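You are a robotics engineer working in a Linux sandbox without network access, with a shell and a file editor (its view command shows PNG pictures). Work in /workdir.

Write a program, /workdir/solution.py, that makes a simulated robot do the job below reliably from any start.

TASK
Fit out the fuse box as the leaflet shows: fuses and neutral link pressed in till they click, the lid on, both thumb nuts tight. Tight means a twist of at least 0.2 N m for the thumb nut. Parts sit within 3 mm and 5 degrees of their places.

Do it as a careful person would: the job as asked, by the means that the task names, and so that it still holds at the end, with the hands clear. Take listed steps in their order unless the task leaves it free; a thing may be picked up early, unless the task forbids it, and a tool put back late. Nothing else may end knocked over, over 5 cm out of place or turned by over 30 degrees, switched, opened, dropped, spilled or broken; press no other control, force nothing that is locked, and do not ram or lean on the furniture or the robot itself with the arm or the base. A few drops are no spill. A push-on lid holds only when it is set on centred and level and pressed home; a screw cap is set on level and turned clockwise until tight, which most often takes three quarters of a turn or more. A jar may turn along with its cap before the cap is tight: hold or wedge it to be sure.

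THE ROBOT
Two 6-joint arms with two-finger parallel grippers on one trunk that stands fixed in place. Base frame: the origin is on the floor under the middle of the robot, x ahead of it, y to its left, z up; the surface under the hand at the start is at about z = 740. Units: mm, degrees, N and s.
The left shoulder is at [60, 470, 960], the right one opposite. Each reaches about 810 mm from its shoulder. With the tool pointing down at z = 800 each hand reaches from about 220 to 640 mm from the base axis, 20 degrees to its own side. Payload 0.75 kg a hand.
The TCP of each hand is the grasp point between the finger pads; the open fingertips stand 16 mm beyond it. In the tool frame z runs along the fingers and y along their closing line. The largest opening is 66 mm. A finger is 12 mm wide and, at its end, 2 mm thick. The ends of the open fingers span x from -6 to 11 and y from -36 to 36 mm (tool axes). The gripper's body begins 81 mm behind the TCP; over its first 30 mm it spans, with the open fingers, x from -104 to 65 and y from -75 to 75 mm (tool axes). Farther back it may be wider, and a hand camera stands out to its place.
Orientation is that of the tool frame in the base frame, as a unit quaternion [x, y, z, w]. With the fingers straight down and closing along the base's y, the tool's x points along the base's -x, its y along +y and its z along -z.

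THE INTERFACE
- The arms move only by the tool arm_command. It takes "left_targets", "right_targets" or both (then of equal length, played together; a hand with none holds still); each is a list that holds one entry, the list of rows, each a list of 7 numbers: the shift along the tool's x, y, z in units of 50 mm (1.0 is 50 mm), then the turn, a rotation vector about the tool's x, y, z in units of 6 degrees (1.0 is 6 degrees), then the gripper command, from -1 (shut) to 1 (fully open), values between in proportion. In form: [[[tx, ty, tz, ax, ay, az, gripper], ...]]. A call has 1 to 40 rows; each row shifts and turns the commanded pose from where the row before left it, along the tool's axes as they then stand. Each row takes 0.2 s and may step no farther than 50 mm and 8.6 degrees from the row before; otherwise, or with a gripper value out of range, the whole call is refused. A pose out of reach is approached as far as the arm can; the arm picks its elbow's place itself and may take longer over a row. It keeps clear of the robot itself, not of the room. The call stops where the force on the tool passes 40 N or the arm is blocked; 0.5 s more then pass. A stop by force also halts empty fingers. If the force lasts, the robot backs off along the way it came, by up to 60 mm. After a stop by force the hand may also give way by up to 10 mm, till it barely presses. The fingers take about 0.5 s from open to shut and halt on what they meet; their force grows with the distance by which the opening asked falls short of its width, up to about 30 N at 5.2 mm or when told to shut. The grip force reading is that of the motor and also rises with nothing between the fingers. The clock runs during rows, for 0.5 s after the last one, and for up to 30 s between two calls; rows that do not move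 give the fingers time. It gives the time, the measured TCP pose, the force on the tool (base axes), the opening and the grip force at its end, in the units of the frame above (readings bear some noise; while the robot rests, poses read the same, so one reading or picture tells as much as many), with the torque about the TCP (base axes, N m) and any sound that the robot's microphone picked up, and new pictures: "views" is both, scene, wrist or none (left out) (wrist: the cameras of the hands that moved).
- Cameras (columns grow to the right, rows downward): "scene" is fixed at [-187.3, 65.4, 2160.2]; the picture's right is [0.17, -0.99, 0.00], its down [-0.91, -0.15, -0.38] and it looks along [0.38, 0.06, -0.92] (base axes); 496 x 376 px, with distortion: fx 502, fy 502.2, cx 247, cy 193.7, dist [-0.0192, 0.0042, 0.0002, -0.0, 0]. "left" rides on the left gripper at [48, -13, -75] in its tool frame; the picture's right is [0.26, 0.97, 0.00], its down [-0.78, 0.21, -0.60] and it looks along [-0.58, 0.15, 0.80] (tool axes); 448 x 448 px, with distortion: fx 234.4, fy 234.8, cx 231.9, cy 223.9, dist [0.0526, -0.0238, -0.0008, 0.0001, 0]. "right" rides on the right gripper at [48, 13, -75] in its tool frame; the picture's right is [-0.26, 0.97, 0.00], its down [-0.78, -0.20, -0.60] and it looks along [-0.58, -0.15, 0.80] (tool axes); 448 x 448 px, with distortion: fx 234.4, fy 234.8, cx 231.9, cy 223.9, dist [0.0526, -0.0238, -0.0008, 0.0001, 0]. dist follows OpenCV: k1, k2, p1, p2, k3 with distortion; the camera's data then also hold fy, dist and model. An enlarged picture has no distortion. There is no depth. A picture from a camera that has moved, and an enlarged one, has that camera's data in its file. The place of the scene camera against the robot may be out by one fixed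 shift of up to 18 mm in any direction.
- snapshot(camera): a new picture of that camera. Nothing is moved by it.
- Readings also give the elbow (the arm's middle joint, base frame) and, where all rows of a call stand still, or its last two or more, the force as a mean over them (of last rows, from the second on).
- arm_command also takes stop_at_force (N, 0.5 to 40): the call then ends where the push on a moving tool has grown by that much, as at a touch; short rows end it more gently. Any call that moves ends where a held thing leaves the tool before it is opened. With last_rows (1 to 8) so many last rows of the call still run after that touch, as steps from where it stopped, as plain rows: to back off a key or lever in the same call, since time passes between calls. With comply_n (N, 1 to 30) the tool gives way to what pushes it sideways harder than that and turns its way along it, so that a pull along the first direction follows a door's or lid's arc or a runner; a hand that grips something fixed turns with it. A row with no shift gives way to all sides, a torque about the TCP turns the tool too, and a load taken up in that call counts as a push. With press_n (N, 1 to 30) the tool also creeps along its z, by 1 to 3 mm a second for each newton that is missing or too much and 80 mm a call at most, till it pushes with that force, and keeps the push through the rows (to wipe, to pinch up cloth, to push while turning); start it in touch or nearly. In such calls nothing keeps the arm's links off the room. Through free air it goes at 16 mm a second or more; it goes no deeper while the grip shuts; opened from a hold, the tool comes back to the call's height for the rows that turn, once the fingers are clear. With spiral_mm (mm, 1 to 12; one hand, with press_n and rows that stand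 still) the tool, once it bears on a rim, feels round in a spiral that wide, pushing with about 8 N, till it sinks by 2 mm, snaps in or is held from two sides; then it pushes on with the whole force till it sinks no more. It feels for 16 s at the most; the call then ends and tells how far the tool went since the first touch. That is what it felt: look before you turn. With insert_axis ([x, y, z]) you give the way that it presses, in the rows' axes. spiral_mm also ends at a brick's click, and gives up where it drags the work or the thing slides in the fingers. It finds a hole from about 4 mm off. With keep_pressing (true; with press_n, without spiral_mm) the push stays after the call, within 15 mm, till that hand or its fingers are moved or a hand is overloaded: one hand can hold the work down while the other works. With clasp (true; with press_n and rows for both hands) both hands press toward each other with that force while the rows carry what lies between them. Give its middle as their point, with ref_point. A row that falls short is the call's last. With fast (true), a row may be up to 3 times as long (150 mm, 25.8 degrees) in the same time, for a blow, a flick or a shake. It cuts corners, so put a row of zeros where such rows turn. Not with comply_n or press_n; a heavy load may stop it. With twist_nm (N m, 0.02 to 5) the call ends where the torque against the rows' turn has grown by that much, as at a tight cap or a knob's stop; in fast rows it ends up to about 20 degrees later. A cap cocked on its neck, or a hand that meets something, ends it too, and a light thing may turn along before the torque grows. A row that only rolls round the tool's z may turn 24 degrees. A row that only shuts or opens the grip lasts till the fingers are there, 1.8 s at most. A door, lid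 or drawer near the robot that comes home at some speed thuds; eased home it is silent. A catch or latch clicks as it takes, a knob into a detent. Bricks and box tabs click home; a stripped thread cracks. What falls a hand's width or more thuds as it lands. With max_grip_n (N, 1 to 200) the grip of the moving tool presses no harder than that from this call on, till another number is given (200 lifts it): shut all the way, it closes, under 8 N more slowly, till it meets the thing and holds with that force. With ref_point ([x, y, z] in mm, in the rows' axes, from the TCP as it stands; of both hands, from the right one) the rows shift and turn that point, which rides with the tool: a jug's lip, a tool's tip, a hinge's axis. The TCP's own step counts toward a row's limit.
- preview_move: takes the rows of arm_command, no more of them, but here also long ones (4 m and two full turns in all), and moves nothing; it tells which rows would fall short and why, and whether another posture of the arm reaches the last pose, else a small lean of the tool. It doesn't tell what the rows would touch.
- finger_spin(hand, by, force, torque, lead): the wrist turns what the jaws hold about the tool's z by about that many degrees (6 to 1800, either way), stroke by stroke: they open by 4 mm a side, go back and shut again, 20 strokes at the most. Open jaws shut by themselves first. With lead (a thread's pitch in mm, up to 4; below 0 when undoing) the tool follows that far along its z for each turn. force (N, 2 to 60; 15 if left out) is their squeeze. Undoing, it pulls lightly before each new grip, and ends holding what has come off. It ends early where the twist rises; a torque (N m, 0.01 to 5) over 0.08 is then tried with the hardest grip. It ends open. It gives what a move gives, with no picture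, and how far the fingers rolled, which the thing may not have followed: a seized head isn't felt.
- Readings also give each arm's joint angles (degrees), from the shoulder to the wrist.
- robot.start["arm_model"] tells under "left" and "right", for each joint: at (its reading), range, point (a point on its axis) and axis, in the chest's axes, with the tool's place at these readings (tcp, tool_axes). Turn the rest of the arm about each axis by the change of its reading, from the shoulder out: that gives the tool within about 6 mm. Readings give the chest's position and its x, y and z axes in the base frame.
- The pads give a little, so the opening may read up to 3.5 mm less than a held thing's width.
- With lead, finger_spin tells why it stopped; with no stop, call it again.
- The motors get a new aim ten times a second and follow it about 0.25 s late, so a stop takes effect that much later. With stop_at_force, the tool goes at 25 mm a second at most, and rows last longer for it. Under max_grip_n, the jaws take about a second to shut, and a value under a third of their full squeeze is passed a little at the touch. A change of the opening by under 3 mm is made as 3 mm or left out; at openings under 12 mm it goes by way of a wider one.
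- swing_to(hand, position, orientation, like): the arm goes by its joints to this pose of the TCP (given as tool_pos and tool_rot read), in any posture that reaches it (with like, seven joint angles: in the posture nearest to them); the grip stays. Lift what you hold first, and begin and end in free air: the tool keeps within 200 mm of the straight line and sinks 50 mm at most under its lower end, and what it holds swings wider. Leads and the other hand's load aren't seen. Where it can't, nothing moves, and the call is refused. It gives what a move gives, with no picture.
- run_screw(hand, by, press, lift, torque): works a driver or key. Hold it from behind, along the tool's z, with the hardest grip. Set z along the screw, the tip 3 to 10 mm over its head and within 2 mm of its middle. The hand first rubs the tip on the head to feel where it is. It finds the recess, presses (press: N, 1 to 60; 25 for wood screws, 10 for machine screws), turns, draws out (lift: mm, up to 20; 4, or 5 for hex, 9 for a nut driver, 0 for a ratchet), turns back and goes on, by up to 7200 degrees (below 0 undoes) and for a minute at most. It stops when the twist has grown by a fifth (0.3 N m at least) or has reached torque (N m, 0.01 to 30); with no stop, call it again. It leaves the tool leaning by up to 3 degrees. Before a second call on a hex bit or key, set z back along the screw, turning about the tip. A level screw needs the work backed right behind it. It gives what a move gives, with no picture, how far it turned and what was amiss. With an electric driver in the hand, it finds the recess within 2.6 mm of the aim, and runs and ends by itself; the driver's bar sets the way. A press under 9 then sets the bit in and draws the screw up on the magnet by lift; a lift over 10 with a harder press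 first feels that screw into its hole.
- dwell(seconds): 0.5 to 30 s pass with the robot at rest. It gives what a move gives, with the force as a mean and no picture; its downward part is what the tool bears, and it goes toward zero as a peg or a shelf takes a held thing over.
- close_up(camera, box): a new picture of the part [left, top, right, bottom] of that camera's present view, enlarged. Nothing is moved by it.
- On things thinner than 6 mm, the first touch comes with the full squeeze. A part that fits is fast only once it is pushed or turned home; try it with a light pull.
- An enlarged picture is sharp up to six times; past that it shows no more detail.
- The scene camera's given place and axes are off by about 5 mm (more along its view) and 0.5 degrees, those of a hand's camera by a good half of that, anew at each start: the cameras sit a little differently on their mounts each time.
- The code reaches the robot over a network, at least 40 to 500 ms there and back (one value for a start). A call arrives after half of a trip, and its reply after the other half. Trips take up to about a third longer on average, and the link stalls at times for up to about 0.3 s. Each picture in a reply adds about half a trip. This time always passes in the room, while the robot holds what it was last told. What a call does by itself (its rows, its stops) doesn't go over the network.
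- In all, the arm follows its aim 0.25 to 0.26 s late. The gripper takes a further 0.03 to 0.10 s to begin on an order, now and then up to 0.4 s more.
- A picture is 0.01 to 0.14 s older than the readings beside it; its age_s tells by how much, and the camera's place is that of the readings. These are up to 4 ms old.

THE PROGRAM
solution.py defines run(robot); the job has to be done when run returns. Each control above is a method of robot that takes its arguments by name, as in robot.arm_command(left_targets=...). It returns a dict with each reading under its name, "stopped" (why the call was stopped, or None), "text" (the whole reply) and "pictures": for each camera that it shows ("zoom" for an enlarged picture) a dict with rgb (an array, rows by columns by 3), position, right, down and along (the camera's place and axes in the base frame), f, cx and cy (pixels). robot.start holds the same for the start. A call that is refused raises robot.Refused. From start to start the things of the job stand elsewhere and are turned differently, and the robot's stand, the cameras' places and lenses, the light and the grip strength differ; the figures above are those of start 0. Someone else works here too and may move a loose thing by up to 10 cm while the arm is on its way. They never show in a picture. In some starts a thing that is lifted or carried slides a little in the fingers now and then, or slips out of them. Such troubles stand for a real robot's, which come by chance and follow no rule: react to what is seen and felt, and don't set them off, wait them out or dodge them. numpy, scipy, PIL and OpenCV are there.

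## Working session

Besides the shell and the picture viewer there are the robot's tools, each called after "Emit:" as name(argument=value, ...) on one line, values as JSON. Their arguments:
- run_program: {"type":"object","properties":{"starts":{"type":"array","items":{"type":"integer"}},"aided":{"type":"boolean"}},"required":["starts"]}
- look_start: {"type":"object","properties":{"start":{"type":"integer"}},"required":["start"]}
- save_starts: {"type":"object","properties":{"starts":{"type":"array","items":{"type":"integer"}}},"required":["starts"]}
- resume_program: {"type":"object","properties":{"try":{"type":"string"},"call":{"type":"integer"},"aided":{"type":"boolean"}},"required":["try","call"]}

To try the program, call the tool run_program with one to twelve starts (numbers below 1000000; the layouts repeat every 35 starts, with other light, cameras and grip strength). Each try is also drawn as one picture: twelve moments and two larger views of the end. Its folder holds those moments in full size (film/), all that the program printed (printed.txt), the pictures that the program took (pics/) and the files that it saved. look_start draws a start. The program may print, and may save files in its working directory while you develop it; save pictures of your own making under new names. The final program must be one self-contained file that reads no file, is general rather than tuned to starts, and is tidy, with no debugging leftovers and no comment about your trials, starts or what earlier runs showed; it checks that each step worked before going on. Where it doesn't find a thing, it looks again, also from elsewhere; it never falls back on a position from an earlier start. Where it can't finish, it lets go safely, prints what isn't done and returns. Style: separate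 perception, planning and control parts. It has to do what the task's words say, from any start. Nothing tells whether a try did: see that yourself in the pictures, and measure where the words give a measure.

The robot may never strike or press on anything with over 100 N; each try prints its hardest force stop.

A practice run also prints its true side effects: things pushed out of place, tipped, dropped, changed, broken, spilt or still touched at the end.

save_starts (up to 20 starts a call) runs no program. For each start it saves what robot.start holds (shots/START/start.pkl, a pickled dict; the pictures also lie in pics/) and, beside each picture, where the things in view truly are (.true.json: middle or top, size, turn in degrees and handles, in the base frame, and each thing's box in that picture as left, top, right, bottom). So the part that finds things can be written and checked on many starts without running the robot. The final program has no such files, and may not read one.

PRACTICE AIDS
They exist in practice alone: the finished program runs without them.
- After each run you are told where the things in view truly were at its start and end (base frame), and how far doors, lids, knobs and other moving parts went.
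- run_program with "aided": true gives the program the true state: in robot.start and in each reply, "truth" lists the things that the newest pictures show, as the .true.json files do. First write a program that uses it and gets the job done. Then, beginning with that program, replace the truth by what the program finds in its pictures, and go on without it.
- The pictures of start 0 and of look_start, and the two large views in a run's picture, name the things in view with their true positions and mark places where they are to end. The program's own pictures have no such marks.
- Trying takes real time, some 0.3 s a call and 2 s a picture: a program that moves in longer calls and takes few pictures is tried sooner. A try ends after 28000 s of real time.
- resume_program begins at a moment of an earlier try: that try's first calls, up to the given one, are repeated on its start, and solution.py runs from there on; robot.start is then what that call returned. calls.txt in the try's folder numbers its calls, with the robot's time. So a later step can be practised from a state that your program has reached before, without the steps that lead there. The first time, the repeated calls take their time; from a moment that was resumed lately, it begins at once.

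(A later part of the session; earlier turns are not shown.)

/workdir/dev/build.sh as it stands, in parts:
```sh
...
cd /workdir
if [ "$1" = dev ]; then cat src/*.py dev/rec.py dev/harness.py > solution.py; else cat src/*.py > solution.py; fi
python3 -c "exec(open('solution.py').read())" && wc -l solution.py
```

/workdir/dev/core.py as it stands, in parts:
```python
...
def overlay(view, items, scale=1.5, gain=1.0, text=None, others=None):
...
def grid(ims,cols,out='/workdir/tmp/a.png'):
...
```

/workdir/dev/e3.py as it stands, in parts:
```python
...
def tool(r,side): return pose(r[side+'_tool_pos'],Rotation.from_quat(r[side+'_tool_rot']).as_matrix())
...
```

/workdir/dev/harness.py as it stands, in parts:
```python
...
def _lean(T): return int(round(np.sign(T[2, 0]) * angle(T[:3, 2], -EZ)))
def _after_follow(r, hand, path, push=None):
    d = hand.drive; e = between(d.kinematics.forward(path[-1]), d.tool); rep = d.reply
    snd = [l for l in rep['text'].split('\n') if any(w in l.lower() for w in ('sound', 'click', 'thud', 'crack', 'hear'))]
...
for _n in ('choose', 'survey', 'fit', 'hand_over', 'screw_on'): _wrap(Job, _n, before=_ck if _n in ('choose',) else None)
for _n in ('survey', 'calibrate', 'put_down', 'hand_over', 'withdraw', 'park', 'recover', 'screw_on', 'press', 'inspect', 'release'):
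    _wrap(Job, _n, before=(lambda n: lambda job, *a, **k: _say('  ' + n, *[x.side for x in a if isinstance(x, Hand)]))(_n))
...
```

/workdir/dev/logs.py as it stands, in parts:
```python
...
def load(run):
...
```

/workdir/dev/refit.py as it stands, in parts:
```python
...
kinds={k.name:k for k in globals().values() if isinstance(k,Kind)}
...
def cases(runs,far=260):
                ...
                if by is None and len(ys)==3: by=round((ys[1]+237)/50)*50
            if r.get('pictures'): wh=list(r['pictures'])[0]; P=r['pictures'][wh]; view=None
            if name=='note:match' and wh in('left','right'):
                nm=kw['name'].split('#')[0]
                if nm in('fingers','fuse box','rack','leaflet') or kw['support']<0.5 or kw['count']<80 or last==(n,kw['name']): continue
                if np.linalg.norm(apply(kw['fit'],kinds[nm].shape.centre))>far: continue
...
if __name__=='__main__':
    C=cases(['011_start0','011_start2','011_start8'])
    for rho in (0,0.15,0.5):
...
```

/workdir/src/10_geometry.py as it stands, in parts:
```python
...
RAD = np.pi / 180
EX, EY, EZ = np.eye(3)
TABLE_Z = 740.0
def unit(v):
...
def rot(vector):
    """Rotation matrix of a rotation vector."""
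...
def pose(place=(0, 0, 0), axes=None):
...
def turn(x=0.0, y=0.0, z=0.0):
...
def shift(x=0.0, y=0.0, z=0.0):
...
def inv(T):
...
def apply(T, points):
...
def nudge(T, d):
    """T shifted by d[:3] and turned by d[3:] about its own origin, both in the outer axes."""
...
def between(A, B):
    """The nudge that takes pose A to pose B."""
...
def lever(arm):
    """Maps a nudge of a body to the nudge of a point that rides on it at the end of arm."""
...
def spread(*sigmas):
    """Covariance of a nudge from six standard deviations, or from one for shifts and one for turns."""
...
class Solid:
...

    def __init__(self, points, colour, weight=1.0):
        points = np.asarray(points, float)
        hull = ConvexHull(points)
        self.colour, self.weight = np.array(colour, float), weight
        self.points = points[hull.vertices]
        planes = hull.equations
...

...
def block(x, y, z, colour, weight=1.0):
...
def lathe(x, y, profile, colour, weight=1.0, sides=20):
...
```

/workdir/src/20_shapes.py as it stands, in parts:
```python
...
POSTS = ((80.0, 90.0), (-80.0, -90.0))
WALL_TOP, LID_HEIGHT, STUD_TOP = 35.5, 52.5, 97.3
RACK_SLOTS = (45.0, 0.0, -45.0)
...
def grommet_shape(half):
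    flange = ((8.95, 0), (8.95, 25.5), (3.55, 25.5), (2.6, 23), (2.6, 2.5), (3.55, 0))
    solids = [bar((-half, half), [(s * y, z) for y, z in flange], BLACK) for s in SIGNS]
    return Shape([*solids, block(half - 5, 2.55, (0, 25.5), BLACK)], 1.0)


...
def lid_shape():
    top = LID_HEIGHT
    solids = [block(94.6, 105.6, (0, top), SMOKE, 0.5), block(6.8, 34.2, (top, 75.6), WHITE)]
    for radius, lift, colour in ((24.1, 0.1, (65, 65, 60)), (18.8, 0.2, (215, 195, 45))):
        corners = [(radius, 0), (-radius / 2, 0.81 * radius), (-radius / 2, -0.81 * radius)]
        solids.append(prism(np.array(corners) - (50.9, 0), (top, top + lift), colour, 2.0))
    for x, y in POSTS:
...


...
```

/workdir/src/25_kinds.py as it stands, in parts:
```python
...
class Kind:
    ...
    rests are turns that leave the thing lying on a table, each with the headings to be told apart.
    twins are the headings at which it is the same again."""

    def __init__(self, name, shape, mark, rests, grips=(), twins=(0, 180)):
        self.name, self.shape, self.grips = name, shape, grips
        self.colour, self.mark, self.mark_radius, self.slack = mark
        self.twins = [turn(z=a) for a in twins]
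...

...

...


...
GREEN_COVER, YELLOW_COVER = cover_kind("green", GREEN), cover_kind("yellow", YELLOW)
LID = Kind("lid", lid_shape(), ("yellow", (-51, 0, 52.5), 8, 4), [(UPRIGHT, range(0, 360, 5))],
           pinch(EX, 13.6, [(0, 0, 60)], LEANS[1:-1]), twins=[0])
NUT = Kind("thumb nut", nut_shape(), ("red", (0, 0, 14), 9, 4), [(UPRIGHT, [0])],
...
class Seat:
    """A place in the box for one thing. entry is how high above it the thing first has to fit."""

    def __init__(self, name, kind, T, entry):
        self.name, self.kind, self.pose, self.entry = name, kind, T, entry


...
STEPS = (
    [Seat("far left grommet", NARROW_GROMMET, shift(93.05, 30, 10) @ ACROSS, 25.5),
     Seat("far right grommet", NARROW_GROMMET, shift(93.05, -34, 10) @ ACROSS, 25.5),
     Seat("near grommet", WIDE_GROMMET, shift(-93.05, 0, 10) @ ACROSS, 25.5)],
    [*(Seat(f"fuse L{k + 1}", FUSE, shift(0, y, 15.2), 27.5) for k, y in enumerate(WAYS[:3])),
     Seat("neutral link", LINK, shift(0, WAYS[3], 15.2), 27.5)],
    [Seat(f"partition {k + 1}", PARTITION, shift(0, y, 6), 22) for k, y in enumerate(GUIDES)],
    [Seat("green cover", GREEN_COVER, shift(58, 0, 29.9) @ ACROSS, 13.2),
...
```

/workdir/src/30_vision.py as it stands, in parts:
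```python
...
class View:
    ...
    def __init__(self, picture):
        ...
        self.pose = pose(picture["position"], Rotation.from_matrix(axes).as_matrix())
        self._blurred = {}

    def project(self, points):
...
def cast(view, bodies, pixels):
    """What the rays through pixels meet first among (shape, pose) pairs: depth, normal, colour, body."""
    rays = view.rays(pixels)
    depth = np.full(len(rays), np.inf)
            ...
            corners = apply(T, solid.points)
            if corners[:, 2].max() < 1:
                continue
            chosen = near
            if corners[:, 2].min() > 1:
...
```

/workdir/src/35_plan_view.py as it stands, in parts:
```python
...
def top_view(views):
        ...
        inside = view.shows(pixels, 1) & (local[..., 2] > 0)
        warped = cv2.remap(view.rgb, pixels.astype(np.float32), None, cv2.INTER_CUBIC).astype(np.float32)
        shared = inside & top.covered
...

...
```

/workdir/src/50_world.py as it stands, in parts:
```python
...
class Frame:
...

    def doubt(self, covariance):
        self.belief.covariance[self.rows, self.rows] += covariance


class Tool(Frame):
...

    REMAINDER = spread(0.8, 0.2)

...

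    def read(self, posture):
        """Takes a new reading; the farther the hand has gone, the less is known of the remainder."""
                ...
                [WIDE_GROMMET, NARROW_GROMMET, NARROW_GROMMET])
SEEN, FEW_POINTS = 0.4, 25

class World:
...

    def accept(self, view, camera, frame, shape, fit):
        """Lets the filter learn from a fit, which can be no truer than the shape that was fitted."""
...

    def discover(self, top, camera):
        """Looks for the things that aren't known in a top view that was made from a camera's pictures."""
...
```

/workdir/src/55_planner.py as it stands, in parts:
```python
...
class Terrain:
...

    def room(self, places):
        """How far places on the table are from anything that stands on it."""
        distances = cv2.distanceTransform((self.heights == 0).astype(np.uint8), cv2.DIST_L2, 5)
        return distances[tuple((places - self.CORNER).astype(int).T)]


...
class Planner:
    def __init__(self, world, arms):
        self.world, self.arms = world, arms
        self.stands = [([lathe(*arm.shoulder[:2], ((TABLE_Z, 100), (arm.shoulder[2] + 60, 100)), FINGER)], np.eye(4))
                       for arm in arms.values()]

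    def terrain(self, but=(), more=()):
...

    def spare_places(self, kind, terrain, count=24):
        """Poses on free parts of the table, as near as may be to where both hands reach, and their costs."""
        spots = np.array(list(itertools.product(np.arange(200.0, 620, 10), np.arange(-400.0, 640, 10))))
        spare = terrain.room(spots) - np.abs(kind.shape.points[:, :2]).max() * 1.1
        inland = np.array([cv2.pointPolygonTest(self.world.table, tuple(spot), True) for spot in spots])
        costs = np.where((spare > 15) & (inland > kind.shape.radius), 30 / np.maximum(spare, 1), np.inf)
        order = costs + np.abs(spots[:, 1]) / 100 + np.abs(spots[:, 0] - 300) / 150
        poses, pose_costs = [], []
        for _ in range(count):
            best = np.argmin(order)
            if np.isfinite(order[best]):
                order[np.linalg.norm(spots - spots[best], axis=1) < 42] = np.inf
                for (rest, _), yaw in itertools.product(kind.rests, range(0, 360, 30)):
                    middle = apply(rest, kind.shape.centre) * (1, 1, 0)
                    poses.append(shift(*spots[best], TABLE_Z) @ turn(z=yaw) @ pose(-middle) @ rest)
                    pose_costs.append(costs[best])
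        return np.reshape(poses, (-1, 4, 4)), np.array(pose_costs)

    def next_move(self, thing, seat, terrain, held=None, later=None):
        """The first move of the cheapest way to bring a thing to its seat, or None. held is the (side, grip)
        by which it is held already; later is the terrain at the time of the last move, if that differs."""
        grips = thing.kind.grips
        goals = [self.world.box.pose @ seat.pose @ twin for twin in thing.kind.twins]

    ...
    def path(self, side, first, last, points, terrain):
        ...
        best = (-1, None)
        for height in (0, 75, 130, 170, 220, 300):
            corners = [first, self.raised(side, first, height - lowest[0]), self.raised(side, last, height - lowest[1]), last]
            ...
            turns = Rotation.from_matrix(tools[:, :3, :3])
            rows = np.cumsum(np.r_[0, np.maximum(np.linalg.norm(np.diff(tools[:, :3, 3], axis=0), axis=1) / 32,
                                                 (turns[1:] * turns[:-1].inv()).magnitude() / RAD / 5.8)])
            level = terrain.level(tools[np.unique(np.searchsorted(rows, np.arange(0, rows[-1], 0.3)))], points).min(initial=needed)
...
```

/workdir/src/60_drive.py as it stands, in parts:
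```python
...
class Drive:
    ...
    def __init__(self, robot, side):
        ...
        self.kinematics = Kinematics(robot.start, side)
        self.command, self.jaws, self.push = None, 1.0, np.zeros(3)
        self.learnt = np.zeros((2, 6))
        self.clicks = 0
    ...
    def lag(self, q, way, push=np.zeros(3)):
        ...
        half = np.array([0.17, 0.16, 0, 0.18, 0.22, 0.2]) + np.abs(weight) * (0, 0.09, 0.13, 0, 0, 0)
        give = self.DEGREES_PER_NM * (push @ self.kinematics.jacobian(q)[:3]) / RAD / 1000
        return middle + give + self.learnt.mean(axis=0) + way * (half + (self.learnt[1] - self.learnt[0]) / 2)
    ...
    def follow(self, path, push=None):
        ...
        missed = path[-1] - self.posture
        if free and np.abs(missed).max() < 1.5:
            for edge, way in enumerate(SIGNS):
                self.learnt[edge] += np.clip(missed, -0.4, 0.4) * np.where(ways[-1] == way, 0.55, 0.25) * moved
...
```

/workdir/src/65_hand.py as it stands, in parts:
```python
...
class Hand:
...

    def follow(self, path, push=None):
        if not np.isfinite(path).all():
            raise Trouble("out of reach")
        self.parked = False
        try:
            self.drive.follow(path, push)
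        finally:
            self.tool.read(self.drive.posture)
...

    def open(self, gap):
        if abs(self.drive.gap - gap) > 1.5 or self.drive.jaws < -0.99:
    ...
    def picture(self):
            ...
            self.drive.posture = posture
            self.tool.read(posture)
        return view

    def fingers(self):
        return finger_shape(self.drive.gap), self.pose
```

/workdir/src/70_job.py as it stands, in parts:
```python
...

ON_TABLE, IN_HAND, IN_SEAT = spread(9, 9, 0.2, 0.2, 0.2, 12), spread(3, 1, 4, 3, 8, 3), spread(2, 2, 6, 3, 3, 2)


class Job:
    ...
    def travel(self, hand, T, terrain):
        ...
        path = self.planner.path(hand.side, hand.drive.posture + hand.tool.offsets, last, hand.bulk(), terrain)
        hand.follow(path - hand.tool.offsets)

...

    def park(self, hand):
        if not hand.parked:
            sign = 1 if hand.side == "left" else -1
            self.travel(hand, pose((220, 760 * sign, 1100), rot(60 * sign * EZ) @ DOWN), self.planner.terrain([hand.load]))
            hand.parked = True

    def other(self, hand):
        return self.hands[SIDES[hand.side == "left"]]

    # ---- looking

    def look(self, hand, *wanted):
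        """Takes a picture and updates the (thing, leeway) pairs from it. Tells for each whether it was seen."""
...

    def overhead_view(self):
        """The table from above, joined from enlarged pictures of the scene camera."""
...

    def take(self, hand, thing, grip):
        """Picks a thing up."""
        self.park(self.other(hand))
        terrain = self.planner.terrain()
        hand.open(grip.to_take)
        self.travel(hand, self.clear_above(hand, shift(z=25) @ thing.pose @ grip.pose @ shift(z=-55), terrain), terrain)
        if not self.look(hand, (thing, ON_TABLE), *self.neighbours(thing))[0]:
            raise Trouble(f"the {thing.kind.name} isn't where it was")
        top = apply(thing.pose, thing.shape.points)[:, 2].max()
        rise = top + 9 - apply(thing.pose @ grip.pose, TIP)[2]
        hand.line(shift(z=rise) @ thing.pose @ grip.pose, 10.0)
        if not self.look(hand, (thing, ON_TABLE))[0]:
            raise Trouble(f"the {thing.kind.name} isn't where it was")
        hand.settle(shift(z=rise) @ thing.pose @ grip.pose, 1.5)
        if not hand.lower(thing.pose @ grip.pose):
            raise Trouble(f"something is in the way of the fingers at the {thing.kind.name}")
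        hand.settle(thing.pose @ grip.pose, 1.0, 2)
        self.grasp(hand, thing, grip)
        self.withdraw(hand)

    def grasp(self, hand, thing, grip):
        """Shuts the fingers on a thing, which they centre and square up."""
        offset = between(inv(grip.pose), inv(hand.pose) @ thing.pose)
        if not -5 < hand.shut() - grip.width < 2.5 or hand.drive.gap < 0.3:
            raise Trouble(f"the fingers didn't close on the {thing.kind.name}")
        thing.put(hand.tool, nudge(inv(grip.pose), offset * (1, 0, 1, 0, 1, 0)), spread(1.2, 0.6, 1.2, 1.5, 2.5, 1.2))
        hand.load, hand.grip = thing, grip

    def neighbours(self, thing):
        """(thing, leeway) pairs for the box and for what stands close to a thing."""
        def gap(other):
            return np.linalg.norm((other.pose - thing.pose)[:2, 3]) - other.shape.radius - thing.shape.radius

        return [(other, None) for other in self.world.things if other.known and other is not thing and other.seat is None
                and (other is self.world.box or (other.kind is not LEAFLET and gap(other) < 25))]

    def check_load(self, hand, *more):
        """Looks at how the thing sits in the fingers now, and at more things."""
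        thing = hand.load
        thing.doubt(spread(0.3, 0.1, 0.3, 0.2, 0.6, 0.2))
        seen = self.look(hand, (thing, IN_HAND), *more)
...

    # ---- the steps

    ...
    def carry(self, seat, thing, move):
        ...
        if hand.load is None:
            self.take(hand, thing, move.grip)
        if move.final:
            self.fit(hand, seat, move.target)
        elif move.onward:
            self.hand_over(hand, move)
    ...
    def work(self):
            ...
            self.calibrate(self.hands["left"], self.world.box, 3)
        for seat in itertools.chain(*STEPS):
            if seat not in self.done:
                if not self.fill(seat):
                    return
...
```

View /workdir/tmp/a.png

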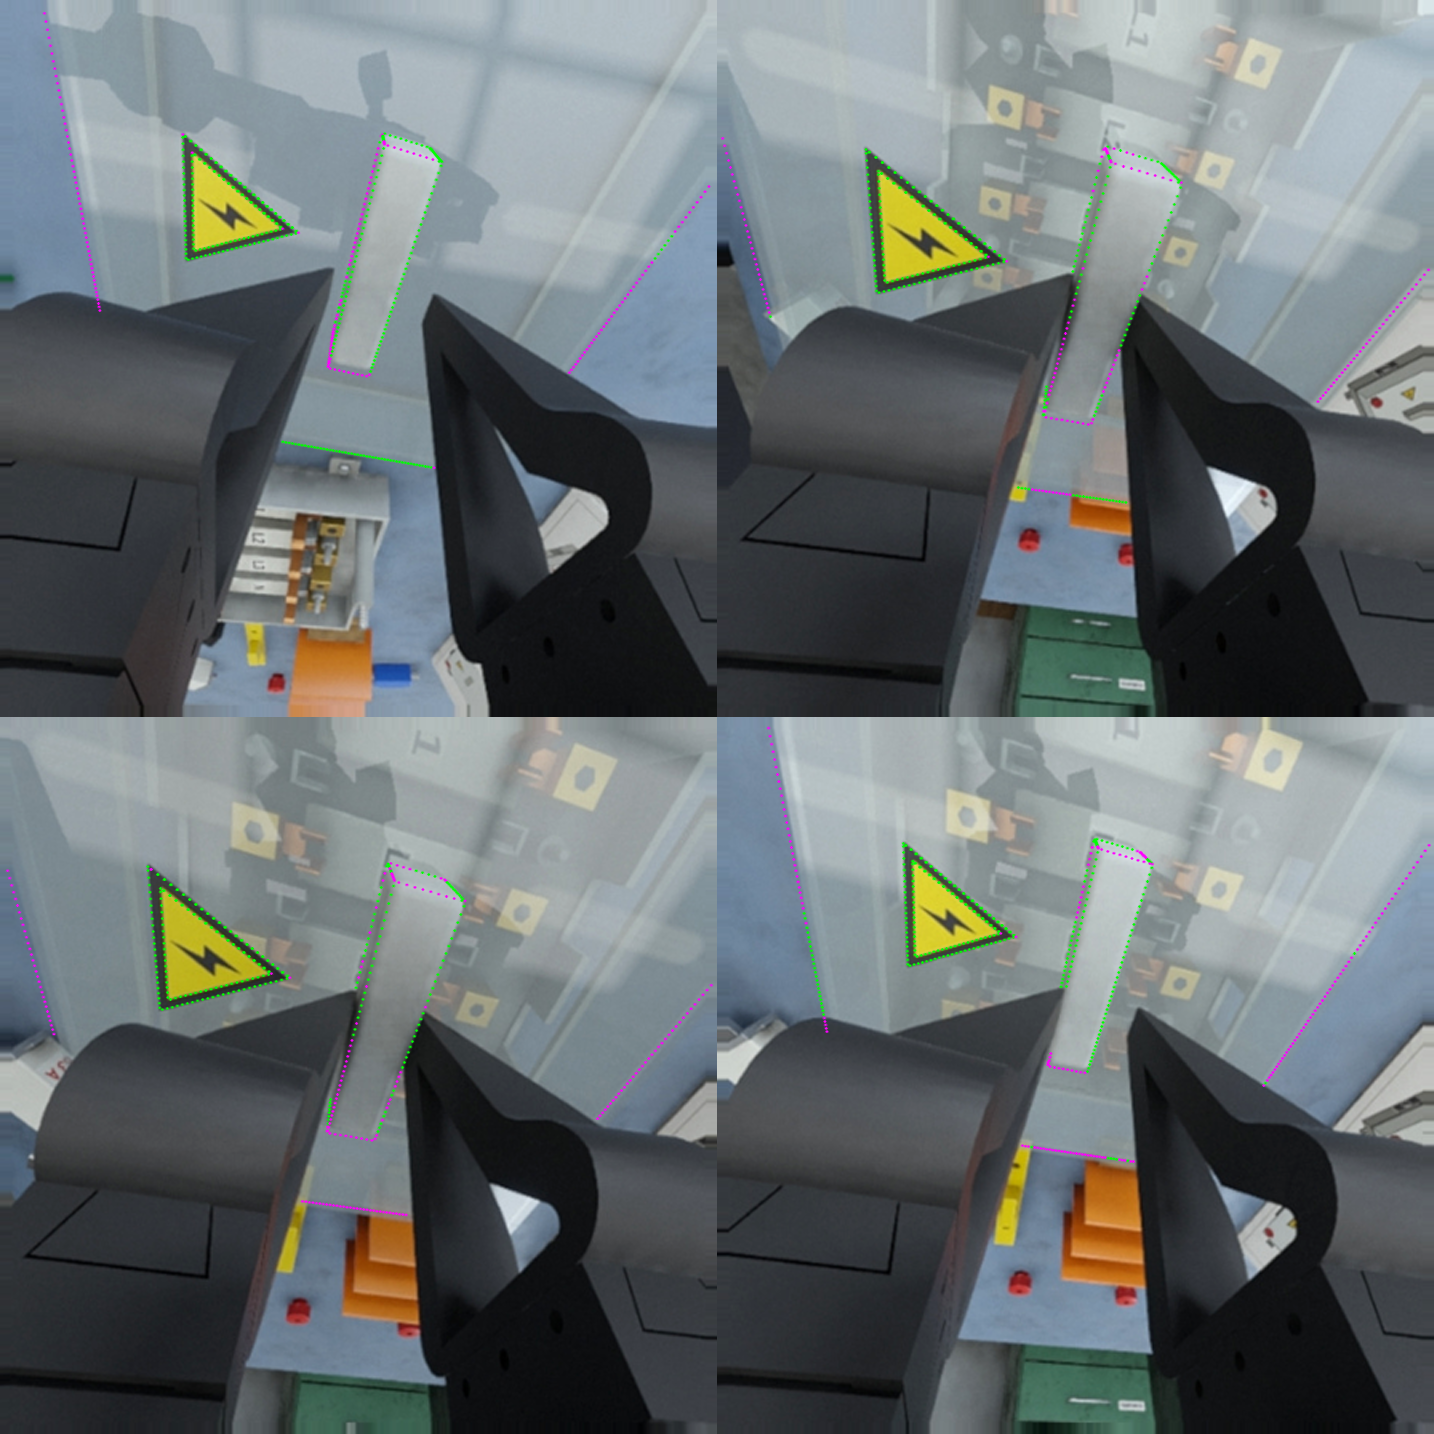

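```bash
cd /workdir && python3 - <<'EOF'
def edit(p, *pairs):
    s=open(p).read()
    for a,b in zip(pairs[::2],pairs[1::2]):
        assert s.count(a)==1,(p,a,s.count(a))
        s=s.replace(a,b)
    open(p,'w').write(s)

edit('src/10_geometry.py',
'''    def __init__(self, points, colour, weight=1.0):
        points = np.asarray(points, float)
        hull = ConvexHull(points)
        self.colour, self.weight = np.array(colour, float), weight
''','''    def __init__(self, points, colour, weight=1.0):
        points = np.asarray(points, float)
        hull = ConvexHull(points)
        self.colour, self.weight, self.clear = np.array(colour, float), weight, False
''')
edit('src/20_shapes.py',
'WALL_TOP, LID_HEIGHT, STUD_TOP = 35.5, 52.5, 97.3','WALL_TOP, LID_HEIGHT, STUD_TOP = 35.8, 52.0, 97.3',
'''    flange = ((8.95, 0), (8.95, 25.5), (3.55, 25.5), (2.6, 23), (2.6, 2.5), (3.55, 0))''',
'''    flange = ((8.8, 0), (8.8, 25.5), (3.55, 25.5), (2.45, 23), (2.45, 2.5), (3.55, 0))''',
'block(half - 5, 2.55, (0, 25.5), BLACK)','block(half - 5, 2.4, (0, 25.5), BLACK)',
'''    solids = [block(94.6, 105.6, (0, top), SMOKE, 0.5), block(6.8, 34.2, (top, 75.6), WHITE)]
    for radius, lift, colour in ((24.1, 0.1, (65, 65, 60)), (18.8, 0.2, (215, 195, 45))):''',
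'''    solids = [block(94.9, 105.9, (0, top), SMOKE, 0.5), block(7.1, 34.9, (top, 76), WHITE)]
    solids[0].clear = True
    for radius, lift, colour in ((24.2, 0.1, (65, 65, 60)), (19.0, 0.2, (215, 195, 45))):''',
'(50.9, 0)','(50.8, 0)')
edit('src/25_kinds.py',
'''    twins are the headings at which it is the same again."""

    def __init__(self, name, shape, mark, rests, grips=(), twins=(0, 180)):
        self.name, self.shape, self.grips = name, shape, grips
''','''    twins are the headings at which it is the same again. Its weight is in N."""

    def __init__(self, name, shape, mark, rests, grips=(), twins=(0, 180), weight=0.0):
        self.name, self.shape, self.grips, self.weight = name, shape, grips, weight
''',
'''pinch(EX, 13.6, [(0, 0, 60)], LEANS[1:-1]), twins=[0])''','''pinch(EX, 15, [(0, 0, 60)], LEANS[1:-1]), twins=[0], weight=3.0)''',
'(-51, 0, 52.5)','(-51, 0, LID_HEIGHT)',
'''    """A place in the box for one thing. entry is how high above it the thing first has to fit."""

    def __init__(self, name, kind, T, entry):
        self.name, self.kind, self.pose, self.entry = name, kind, T, entry
''','''    """A place in the box for one thing. entry is how high above it the thing first has to fit, and sway how
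    far it is moved to and fro to find the way in."""

    def __init__(self, name, kind, T, entry, sway=1.0):
        self.name, self.kind, self.pose, self.entry, self.sway = name, kind, T, entry, sway
''',
'shift(93.05, 30, 10) @ ACROSS, 25.5)','shift(93.05, 30, 10) @ ACROSS, 26, 3)',
'shift(93.05, -34, 10) @ ACROSS, 25.5)','shift(93.05, -34, 10) @ ACROSS, 26, 3)',
'shift(-93.05, 0, 10) @ ACROSS, 25.5)','shift(-93.05, 0, 10) @ ACROSS, 26, 3)',
'shift(0, y, 6), 22)','shift(0, y, 6), 22, 3)')
edit('src/30_vision.py',
'''            if corners[:, 2].max() < 1:
                continue
            chosen = near''','''            if corners[:, 2].max() < 1 or (solid.clear and index > 0):
                continue
            chosen = near''',
'''    """What the rays through pixels meet first among (shape, pose) pairs: depth, normal, colour, body."""''',
'''    """What the rays through pixels meet first among (shape, pose) pairs: depth, normal, colour, body.
    They pass through the clear solids of all but the first."""''',
'''        self._blurred = {}
''','''        self.hidden = np.zeros(rgb.shape[:2], bool)
        self._blurred = {}
''')
edit('src/35_plan_view.py',
'''        warped = cv2.remap(view.rgb''','''        inside &= cv2.remap(view.hidden.astype(np.uint8), pixels.astype(np.float32), None, cv2.INTER_NEAREST) == 0
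        warped = cv2.remap(view.rgb''')

s=open('src/50_world.py').read()
a=s.index('    def accept(self, view'); b=s.index('    def discover(self')
s=s[:a]+'''    def accept(self, view, camera, frame, shape, fit, allow=None):
        """Lets the filter learn from a fit, which can be no truer than the shape that was fitted. If the fit
        is a surprise, allow is called first, to widen the doubt that can explain it."""
        middle = apply(fit.pose, shape.centre)
        distance, ray = np.linalg.norm(middle), unit(middle)
        flaw = 0.25 / shape.radius
        floor = spread(0.15 + 0.4 * distance / view.f, flaw / RAD)
        floor[:3, :3] += np.outer(ray, ray) * (flaw * distance) ** 2
        arm = lever(fit.pose[:3, 3] - middle)
        soften = np.linalg.inv(np.eye(6) + fit.information @ arm @ floor @ arm.T)
        guess, slopes = frame.seen_from(camera)
        information = soften @ fit.information
        pull = information @ between(guess, fit.pose) + soften @ fit.pull
        expected = information + information @ slopes @ self.belief.covariance @ slopes.T @ information
        if allow and pull @ np.linalg.solve(expected + 1e-6 * np.eye(6), pull) > SURPRISE:
            allow()
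        self.belief.learn(slopes, information, pull)

    def locate(self, view, camera, thing, hands=(), leeway=None):
        """The best fit of a thing in a picture. With a leeway it is also sought where it may have shifted to."""
        others = self.bodies(but=[thing]) + list(hands)
        fit = self.match(view, camera, thing, thing.shape, others)
        if leeway is not None and fit.count >= FEW_POINTS and fit.support < SURE:
            moved = self.match(view, camera, thing, thing.shape, others, leeway)
            if moved.count >= FEW_POINTS and moved.support > fit.support + 0.05:
                return moved
        return fit

    def update(self, view, camera, thing, fit, leeway=None):
        """Learns from a fit of a thing. A surprise is put down to the leeway, or for the box to the arm."""
        def allow():
            if thing is not self.box:
                thing.doubt(spread(2, 2) if leeway is None else leeway)
            elif camera.parent:
                camera.parent.doubt(spread(2, 0.5))

        self.accept(view, camera, thing, thing.shape, fit, allow)

    def observe(self, view, camera, thing, hands=(), leeway=None):
        """Updates a thing from a picture. True if it was seen, False if it is missing, None if it is out of
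        sight. Without a leeway the thing is only a landmark, and is passed over unless it is clearly seen."""
        fit = self.locate(view, camera, thing, hands, leeway)
        if fit.count < FEW_POINTS:
            return None
        least = 0.75 * SEEN if thing is self.box else 1.3 * SEEN if leeway is None else SEEN
        if fit.support >= least:
            self.update(view, camera, thing, fit, leeway)
        return fit.support >= least

    def recognise(self, view, camera, thing, hands, fit):
        """Seeks a loose thing afresh in a picture. Tells whether it lies otherwise than a doubtful fit says."""
        others = self.bodies(but=[thing])
        T = Finder(top_view([view])).find([thing.kind], others)[0]
        if T is None:
            return False
        into = inv(camera.pose)
        other = refine(view, thing.shape, into @ T, into @ T, spread(2, 2),
                       [(shape, into @ place) for shape, place in others + list(hands)])
        if other.count < FEW_POINTS or other.support < max(SEEN, fit.support + 0.08):
            return False
        self.spot(thing, camera, other.pose)
        return True

'''+s[b:]
s=s.replace('SEEN, FEW_POINTS = 0.4, 25','SEEN, SURE, FEW_POINTS, SURPRISE = 0.4, 0.6, 25, 20.0')
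s=s.replace('REMAINDER = spread(0.8, 0.2)','REMAINDER = spread(1.0, 0.25)')
s=s.replace('''    def read(self, posture):''','''    def doubt(self, covariance):
        super().doubt(block_diag(np.zeros((6, 6)), covariance))

    def read(self, posture):''')
open('src/50_world.py','w').write(s)

s=open('src/55_planner.py').read()
a=s.index('    def spare_places('); b=s.index('    def next_move(')
s=s[:a]+'''    def spare_places(self, kind, terrain, count=24):
        """Poses on free parts of the table, as near as may be to where both hands reach, and their costs."""
        spots = np.array(list(itertools.product(range(220, 620, 10), range(-400, 640, 10))))
        room = terrain.room(self.world.table)
        lies = [turn(z=yaw) @ pose(-apply(rest, kind.shape.centre) * (1, 1, 0)) @ rest
                for rest, _ in kind.rests for yaw in range(0, 360, 30)]
        spare = []
        for lie in lies:
            cells = (spots - terrain.CORNER)[:, None] + 5 * np.unique(np.round(apply(lie, kind.hull)[:, :2] / 5), axis=0)
            spare.append(room[tuple(cells.astype(int).transpose(2, 0, 1))].min(axis=1))
        costs = np.where(np.array(spare) > 15, 35 / np.maximum(spare, 1), np.inf)
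        order = costs.min(axis=0) + np.abs(spots[:, 1]) / 100 + np.abs(spots[:, 0] - 300) / 150
        poses, pose_costs = [], []
        for _ in range(count):
            best = np.argmin(order)
            if np.isfinite(order[best]):
                order[np.linalg.norm(spots - spots[best], axis=1) < 42] = np.inf
                for k in np.flatnonzero(np.isfinite(costs[:, best])):
                    poses.append(shift(*spots[best], TABLE_Z) @ lies[k])
                    pose_costs.append(costs[k, best])
        return np.reshape(poses, (-1, 4, 4)), np.array(pose_costs)

'''+s[b:]
open('src/55_planner.py','w').write(s)
edit('src/55_planner.py',
'''    def room(self, places):
        """How far places on the table are from anything that stands on it."""
        distances = cv2.distanceTransform((self.heights == 0).astype(np.uint8), cv2.DIST_L2, 5)
        return distances[tuple((places - self.CORNER).astype(int).T)]
''','''    def room(self, outline):
        """How far each cell is from the table's outline and from anything that stands on it."""
        table = cv2.fillConvexPoly(np.zeros(self.SIZE, np.uint8), (outline - self.CORNER)[:, ::-1].astype(np.int32), 1)
        return cv2.distanceTransform(table * (self.heights == 0), cv2.DIST_L2, 5)
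''',
'''        self.stands = [([lathe(*arm.shoulder[:2], ((TABLE_Z, 100), (arm.shoulder[2] + 60, 100)), FINGER)], np.eye(4))
                       for arm in arms.values()]
''','''        self.stands = [([block((-200, 118), 480, (-220, -115), FINGER), lathe(0, 0, ((-115, 100), (60, 100)), FINGER)],
                        pose(arm.shoulder)) for arm in arms.values()]
''',
'''        for height in (0, 75, 130, 170, 220, 300):''','''        far = np.linalg.norm((arm.forward(first) - arm.forward(last))[:2, 3]) > 60
        for height in (60 if far else 0, 90, 130, 170, 220, 300):''',
'axis=1) / 32,','axis=1) / 36,','RAD / 5.8)','RAD / 6.8)')

edit('src/60_drive.py',
'''        self.command, self.jaws, self.push = None, 1.0, np.zeros(3)
''','''        self.command, self.jaws, self.push, self.burden = None, 1.0, np.zeros(3), 0.0
''',
'''(push @ self.kinematics.jacobian(q)[:3])''','''((push + self.burden * EZ) @ self.kinematics.jacobian(q)[:3])''',
'''    def follow(self, path, push=None):
        """Goes through the postures of a path and comes to rest at the last: in free air, or with a push."""
        if self.command is None:
            self.anchor()
        path, free = np.asarray(path), push is None and not self.push.any()
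        pushes = np.linspace(self.push, np.zeros(3) if push is None else push, len(path) + 1)[1:]
''','''    def follow(self, path, pushes=None):
        """Goes through the postures of a path and comes to rest at the last: in free air, or with a push
        for each of them. A push that is left from before dies away."""
        if self.command is None:
            self.anchor()
        path, free = np.asarray(path), pushes is None and not self.push.any()
        if pushes is None:
            pushes = np.linspace(self.push, np.zeros(3), len(path) + 1)[1:]
''',
'''        if free and np.abs(missed).max() < 1.5:
''','''        if free and np.abs(missed).max() > 2.2:
            self.command = None
            raise Trouble(f"the {self.side} arm was held up")
        if free and np.abs(missed).max() < 1.5:
''')

s=open('src/65_hand.py').read()
a=s.index('    def follow(self'); b=s.index('    def open(self')
s=s[:a]+'''    def carry(self, thing, grip=None):
        self.load, self.grip = thing, grip or self.grip
        self.drive.burden = thing.kind.weight if thing else 0.0

    def follow(self, path, pushes=None):
        if not np.isfinite(path).all():
            raise Trouble("out of reach")
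        self.parked = False
        try:
            self.drive.follow(path, pushes)
        finally:
            self.tool.read(self.drive.posture)

    def trace(self, poses, pushes=None):
        """Goes through poses, a row each. With pushes, which may be zero, it expects to be held back."""
        path = self.tool.reading_for(np.array(poses))
        if np.abs(np.diff(np.vstack([self.drive.posture, path]), axis=0)).max() > 25:
            raise Trouble("the wrist would flip")
        self.follow(path, pushes)

    def line(self, T, step=6.0, push=None, least=1):
        """Goes straight to a pose; a downward push grows on the way."""
        start = self.pose
        change = between(start, T)
        count = int(max(np.linalg.norm(change[:3]) / step, np.linalg.norm(change[3:]) / 4, least - 1)) + 1
        self.trace([nudge(start, change * (k + 1) / count) for k in range(count)],
                   None if push is None else np.linspace(self.drive.push, -push * EZ, count + 1)[1:])

    def settle(self, T, within, tries=3):
        """Goes to a pose in free air, again and again until it is there."""
        for _ in range(tries):
            miss = between(self.pose, T)
            if np.linalg.norm(miss * (1, 1, 0.4, 0.5, 0.5, 0.5)) < within:
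                break
            self.line(T)

    def above(self, T):
        return self.pose[2, 3] - T[2, 3]

    def lower(self, T, stride=18.0):
        """Goes down onto a pose in stages. Tells whether the way was free."""
        stages = max(1, int(round(self.above(T) / stride)))
        for left in np.linspace(self.above(T), 0, stages + 1)[1:]:
            self.line(shift(z=left) @ T, 5.0)
            if self.above(T) - left > 5:
                return False
        return True

    def feel_in(self, T, along, sway, drag):
        """Goes down past a pose at which the load may meet a rim, swaying mainly along a direction."""
        phase = np.linspace(0, 4 * np.pi, 17)[1:, None]
        sides = np.sin(phase) * along + 0.3 * np.sin(0.5 * phase) * np.cross(EZ, along)
        sides = np.vstack([sides, np.zeros((2, 3))])
        heights = np.r_[np.linspace(1, -4.5, 16), -6.5, -8.5]
        self.trace([pose(sway * side + height * EZ) @ T for side, height in zip(sides, heights)], drag * sides)

    def ease(self):
        """Takes the push off and stays."""
        self.line(self.pose, push=0, least=3)

'''+s[b:]
s=s.replace('''            self.tool.read(posture)
        return view
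''','''            self.tool.read(posture)
        view.pose = self.camera.pose
        view.hidden = silhouette(view, [(finger_shape(self.drive.gap), inv(self.camera.local))], 8)
        return view
''')
open('src/65_hand.py','w').write(s)

s=open('src/70_job.py').read()
a=s.index('    def park(self'); b=s.index('    def other(self')
s=s[:a]+'''    def park(self, hand):
        """Takes a hand out to its side, clear of the other arm and of the scene camera's view."""
        if not hand.parked:
            sign = 1 if hand.side == "left" else -1
            arm = hand.drive.kinematics
            q = arm.inverse(pose((220, 760 * sign, 1100), rot(60 * sign * EZ) @ DOWN))
            q[5] = np.clip(hand.drive.posture[5], -90, 90)
            self.travel(hand, arm.forward(q), self.planner.terrain([hand.load]))
            hand.parked = True

'''+s[b:]
a=s.index('    def look(self'); b=s.index('    def overhead_view(')
s=s[:a]+'''    def fingers(self):
        return [hand.fingers() for hand in self.hands.values() if not hand.parked]

    def look(self, hand, thing, leeway):
        """Takes a picture and updates the box and a thing from it. Tells whether the thing was seen."""
        view = hand.picture()
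        self.world.observe(view, hand.camera, self.world.box, self.fingers())
        return self.world.observe(view, hand.camera, thing, self.fingers(), leeway)

    def examine(self, hand, thing):
        """Has a close look at a thing that is to be picked up. Tells whether it lies as was thought."""
        world, view, before = self.world, hand.picture(), thing.pose
        world.observe(view, hand.camera, world.box, self.fingers())
        fit = world.locate(view, hand.camera, thing, self.fingers(), ON_TABLE)
        if fit.support < SURE and thing.parent is None and world.recognise(view, hand.camera, thing, self.fingers(), fit):
            return False
        if fit.count < FEW_POINTS or fit.support < SEEN:
            raise Trouble(f"the {thing.kind.name} isn't where it was")
        world.update(view, hand.camera, thing, fit, ON_TABLE)
        for other in world.things:
            gap = np.linalg.norm((other.pose - thing.pose)[:2, 3]) - other.shape.radius - thing.shape.radius
            if other.known and other is not thing and other.kind.grips and other.seat is None and gap < 15:
                world.observe(view, hand.camera, other, self.fingers())
        return np.linalg.norm(between(before, thing.pose)) < 14

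'''+s[b:]
a=s.index('    def take(self'); b=s.index('    # ---- the steps')
s=s[:a]+'''    def take(self, hand, thing, grip):
        """Picks a thing up. Returns with an empty hand if it doesn't lie as the plan supposed."""
        self.park(self.other(hand))
        terrain = self.planner.terrain()
        hand.open(grip.to_take)
        self.travel(hand, self.clear_above(hand, shift(z=25) @ thing.pose @ grip.pose @ shift(z=-55), terrain), terrain)
        if not self.examine(hand, thing):
            return
        top = apply(thing.pose, thing.shape.points)[:, 2].max()
        rise = top + 9 - apply(thing.pose @ grip.pose, TIP)[2]
        hand.line(shift(z=rise) @ thing.pose @ grip.pose, 12.0)
        if not self.examine(hand, thing):
            return self.withdraw(hand)
        hand.settle(shift(z=rise) @ thing.pose @ grip.pose, 2.0)
        if not hand.lower(thing.pose @ grip.pose):
            raise Trouble(f"something is in the way of the fingers at the {thing.kind.name}")
        hand.settle(thing.pose @ grip.pose, 1.3, 2)
        self.grasp(hand, thing, grip)
        self.withdraw(hand)

    def grasp(self, hand, thing, grip):
        """Shuts the fingers on a thing, which they centre and square up."""
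        offset = between(inv(grip.pose), inv(hand.pose) @ thing.pose)
        if not -5 < hand.shut() - grip.width < 2.5 or hand.drive.gap < 0.3:
            raise Trouble(f"the fingers didn't close on the {thing.kind.name}")
        thing.put(hand.tool, nudge(inv(grip.pose), offset * (1, 0, 1, 0, 1, 0)), spread(1.0, 0.6, 1.0, 1.5, 2.0, 1.2))
        hand.carry(thing, grip)

    def check_load(self, hand):
        """Looks at how the thing sits in the fingers now."""
        thing = hand.load
        if not hand.holds():
            raise Trouble(f"the {thing.kind.name} has left the fingers")
        thing.doubt(spread(0.3, 0.1, 0.3, 0.2, 0.6, 0.2))
        return self.look(hand, thing, IN_HAND)

    def release(self, hand, gap, parent):
        thing = hand.load
        thing.ride(parent)
        hand.carry(None)
        hand.open(gap)
        return thing

    def withdraw(self, hand):
        """Lifts the hand straight up until it has room."""
        hand.line(self.clear_above(hand, shift(z=20) @ hand.pose, self.planner.terrain([hand.load])), 8.0)

    def put_down(self, hand, target):
        """Sets the held thing down on the table."""
        thing = hand.load
        terrain = self.planner.terrain([thing])
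        self.travel(hand, self.clear_above(hand, shift(z=30) @ target @ inv(thing.local), terrain), terrain)
        self.check_load(hand)
        T = target @ inv(thing.local)
        if not hand.lower(shift(z=6) @ T, 22.0):
            raise Trouble("the place on the table isn't free")
        hand.line(shift(z=-3.5) @ T, 2.5, 0)
        self.release(hand, hand.grip.to_take, None)
        thing.doubt(spread(1.5, 1.5, 3, 4, 4, 2))
        thing.rest()
        self.withdraw(hand)

    def hand_over(self, giver, move):
        """Passes the held thing to the other hand."""
        thing, taker, grip = giver.load, self.other(giver), move.onward
        self.travel(giver, move.target @ inv(thing.local), self.planner.terrain([thing]))
        self.check_load(giver)
        giver.settle(move.target @ inv(thing.local), 3.0)
        taker.open(grip.to_take + 6)
        terrain = self.planner.terrain(more=[(GRIPPER.solids(giver.drive.gap), giver.pose)])
        self.travel(taker, thing.pose @ grip.pose @ shift(z=-75), terrain)
        for back in (28, 0):
            if not self.look(taker, thing, IN_HAND):
                raise Trouble(f"the {thing.kind.name} can't be seen in the other hand")
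            taker.line(thing.pose @ grip.pose @ shift(z=-back), 9.0)
        taker.settle(thing.pose @ grip.pose, 1.2)
        self.grasp(taker, thing, grip)
        giver.carry(None)
        giver.open(20)
        giver.line(giver.pose @ shift(z=-70), 12.0)
        self.park(giver)

    def fit(self, hand, seat, target):
        """Brings the held thing into its seat."""
        thing, box = hand.load, self.world.box
        local = min((seat.pose @ twin for twin in thing.kind.twins),
                    key=lambda T: np.linalg.norm(between(box.pose @ T, target)[3:]))

        def goal(rise=0.0):
            return shift(z=rise) @ box.pose @ local @ inv(thing.local)

        terrain = self.planner.terrain([thing])
        self.travel(hand, self.clear_above(hand, goal(seat.entry + 20), terrain), terrain)
        self.check_load(hand)
        hand.settle(goal(max(hand.above(goal()), seat.entry + 12)), 4.0)
        if not hand.lower(goal(seat.entry + 5), 30.0):
            raise Trouble(f"something is in the way over the {seat.name}'s seat")
        self.check_load(hand)
        hand.settle(goal(seat.entry + 4), 1.2)
        if thing.kind is NUT:
            return self.screw_on(hand, seat, goal)
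        self.enter(hand, seat, goal)
        clicks = hand.drive.clicks
        hand.line(goal(-1), 2.5, PRESS, 8)
        hand.ease()
        self.check_load(hand)
        miss = between(local, inv(box.pose) @ thing.pose)
        print(seat.name, "held", np.round(miss, 1), hand.drive.clicks - clicks)
        if miss[2] > 3 or np.abs(miss[3:]).max() > 5:
            raise Trouble(f"the {thing.kind.name} didn't go home")
        self.release(hand, hand.grip.to_leave, box)
        thing.doubt(spread(0.7, 1.0))
        self.withdraw(hand)
        self.look(hand, thing, IN_SEAT)
        thing.seat = seat
        print(seat.name, np.round(between(local, thing.local), 1))

    def enter(self, hand, seat, goal):
        """Feels the held thing into the mouth of its seat, swaying it more each time that it meets the rim."""
        along, rim = unit(hand.load.pose[:3, 0] * (1, 1, 0)), seat.entry
        for count in range(5):
            hand.feel_in(goal(rim), along * (-1) ** count, max(seat.sway, 2.5 * (count > 0)) + 0.5 * count, 0.5 * count)
            if hand.above(goal()) < seat.entry - 5:
                return
            rim = hand.above(goal())
            hand.line(goal(rim + 3), push=0, least=2)
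        raise Trouble(f"the {hand.load.kind.name} didn't enter")

    def screw_on(self, hand, seat, goal):
        hand.line(goal(seat.entry - 6), 2.0, 0)
        for _ in range(4):
            reply = hand.spin(720, 0.3, 1.0)
            print(reply["stopped"], [line for line in reply["text"].split("\\n") if not line.startswith(("left_", "right_", "chest"))])
            if reply["stopped"]:
                break
        thing = self.release(hand, hand.grip.to_take, self.world.box)
        thing.doubt(IN_SEAT)
        self.withdraw(hand)
        self.look(hand, thing, IN_SEAT)
        thing.seat = seat
        print(seat.name, np.round(between(seat.pose, thing.local), 1))

    def recover(self):
        """Gets the hands free after a step went wrong, and takes stock."""
        for hand in self.hands.values():
            if hand.parked:
                continue
            if hand.load and not hand.holds():
                hand.load.known = False
                hand.load.ride(None)
                hand.carry(None)
            if hand.load is None and hand.drive.jaws < -0.99:
                hand.open(max(hand.drive.gap + 7, 14))
            self.withdraw(hand)
        if not any(hand.load for hand in self.hands.values()):
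            self.survey()

'''+s[b:]
s=s.replace('''            self.take(hand, thing, move.grip)
        if move.final:''','''            self.take(hand, thing, move.grip)
        if hand.load is None:
            return
        if move.final:''')
s=s.replace('''spread(2, 2, 6, 3, 3, 2)
''','''spread(2, 2, 6, 3, 3, 2)
PRESS = 26.0
''')
s=s.replace('''        hand.follow(path - hand.tool.offsets)''','''        hand.follow(path - hand.tool.offsets)''')
s=s.replace('''        for seat in itertools.chain(*STEPS):
            if seat not in self.done:
                if not self.fill(seat):''','''        for seat in itertools.chain(*STEPS):
            if seat not in self.done:
                if not self.fill(seat):''')
open('src/70_job.py','w').write(s)

edit('dev/harness.py',
"def _after_follow(r, hand, path, push=None):","def _after_follow(r, hand, path, push=None):\n    push = None if push is None else push[-1]",
"'press', 'inspect', 'release'","'enter', 'inspect', 'release'")
EOF
dev/build.sh dev && cd dev && cat > t12.py <<'EOF'
from refit import *
# box seen through the lid
L=load('011_start8'); ims=[]
for c in (48,52,71):
    rep=[r for n,name,kw,r in L if n==c and r.get('pictures')][0]; v=View(pic(rep['pictures']['left']))
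    kw=[kw for n,name,kw,r in L if n==c and name=='note:match'][0]; into=inv(kw['camera'])
    box=[T for k,T in kw['things'] if k=='fuse box'][0]
    oth=[(kinds[k].shape,into@T) for k,T in kw['things'] if k!='fuse box']+[(finger_shape(g),into@T) for T,g in kw['tools'].values()]
    f=search(v,BOX.shape,into@box,spread(2,0.7),oth); d=between(into@box,f.pose); R=kw['camera'][:3,:3]
    print(c,f.support,f.count,R@d[:3],R@d[3:]); ims.append(overlay(v,[(BOX.shape,f.pose)],1.6,1.0,others=oth))
# re-identify the fuse
L=load('011_start1'); rep=[r for n,name,kw,r in L if n==35 and r.get('pictures')][0]; v=View(pic(rep['pictures']['left']))
kw=[kw for n,name,kw,r in L if n==35 and name=='note:match'][0]; v.pose=kw['camera']; into=inv(v.pose); T,g=kw['tools']['left']
v.hidden=silhouette(v,[(finger_shape(g),into@T)],8)
me=kw['camera']@kw['guess']; oth=[(kinds[k].shape,T) for k,T in kw['things'] if np.abs(T-me).max()>1e-3]
import time; t=time.time(); top=top_view([v]); T=Finder(top).find([FUSE],oth)[0]; print(T,time.time()-t)
f=refine(v,FUSE.shape,into@T,into@T,spread(2,2),[(s,into@P) for s,P in oth]); print(f.support)
ims.append(overlay(v,[(FUSE.shape,f.pose)],1.6)); ims[-1][cv2.resize(v.hidden.astype(np.uint8),ims[-1].shape[:2])>0,0]+=40
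grid(ims,2)
EOF
python3 t12.py
```

```text
2090 solution.py
48 0.22635284960455512 900 [ 1.21 -0.74  0.28] [-0.05  0.05  0.01]
52 0.21102866292342112 824 [ 1.47 -0.96  0.43] [-0.08  0.06 -0.05]
71 0.17187693263276432 900 [ 1.46 -0.59  0.28] [-0.02  0.03 -0.06]
[[ -0.19   0.    -0.98 300.42]
 [ -0.98   0.     0.19 217.2 ]
 [  0.     1.     0.   753.45]
 [  0.     0.     0.     1.  ]] 1.1105914115905762
0.6751095392504156
```

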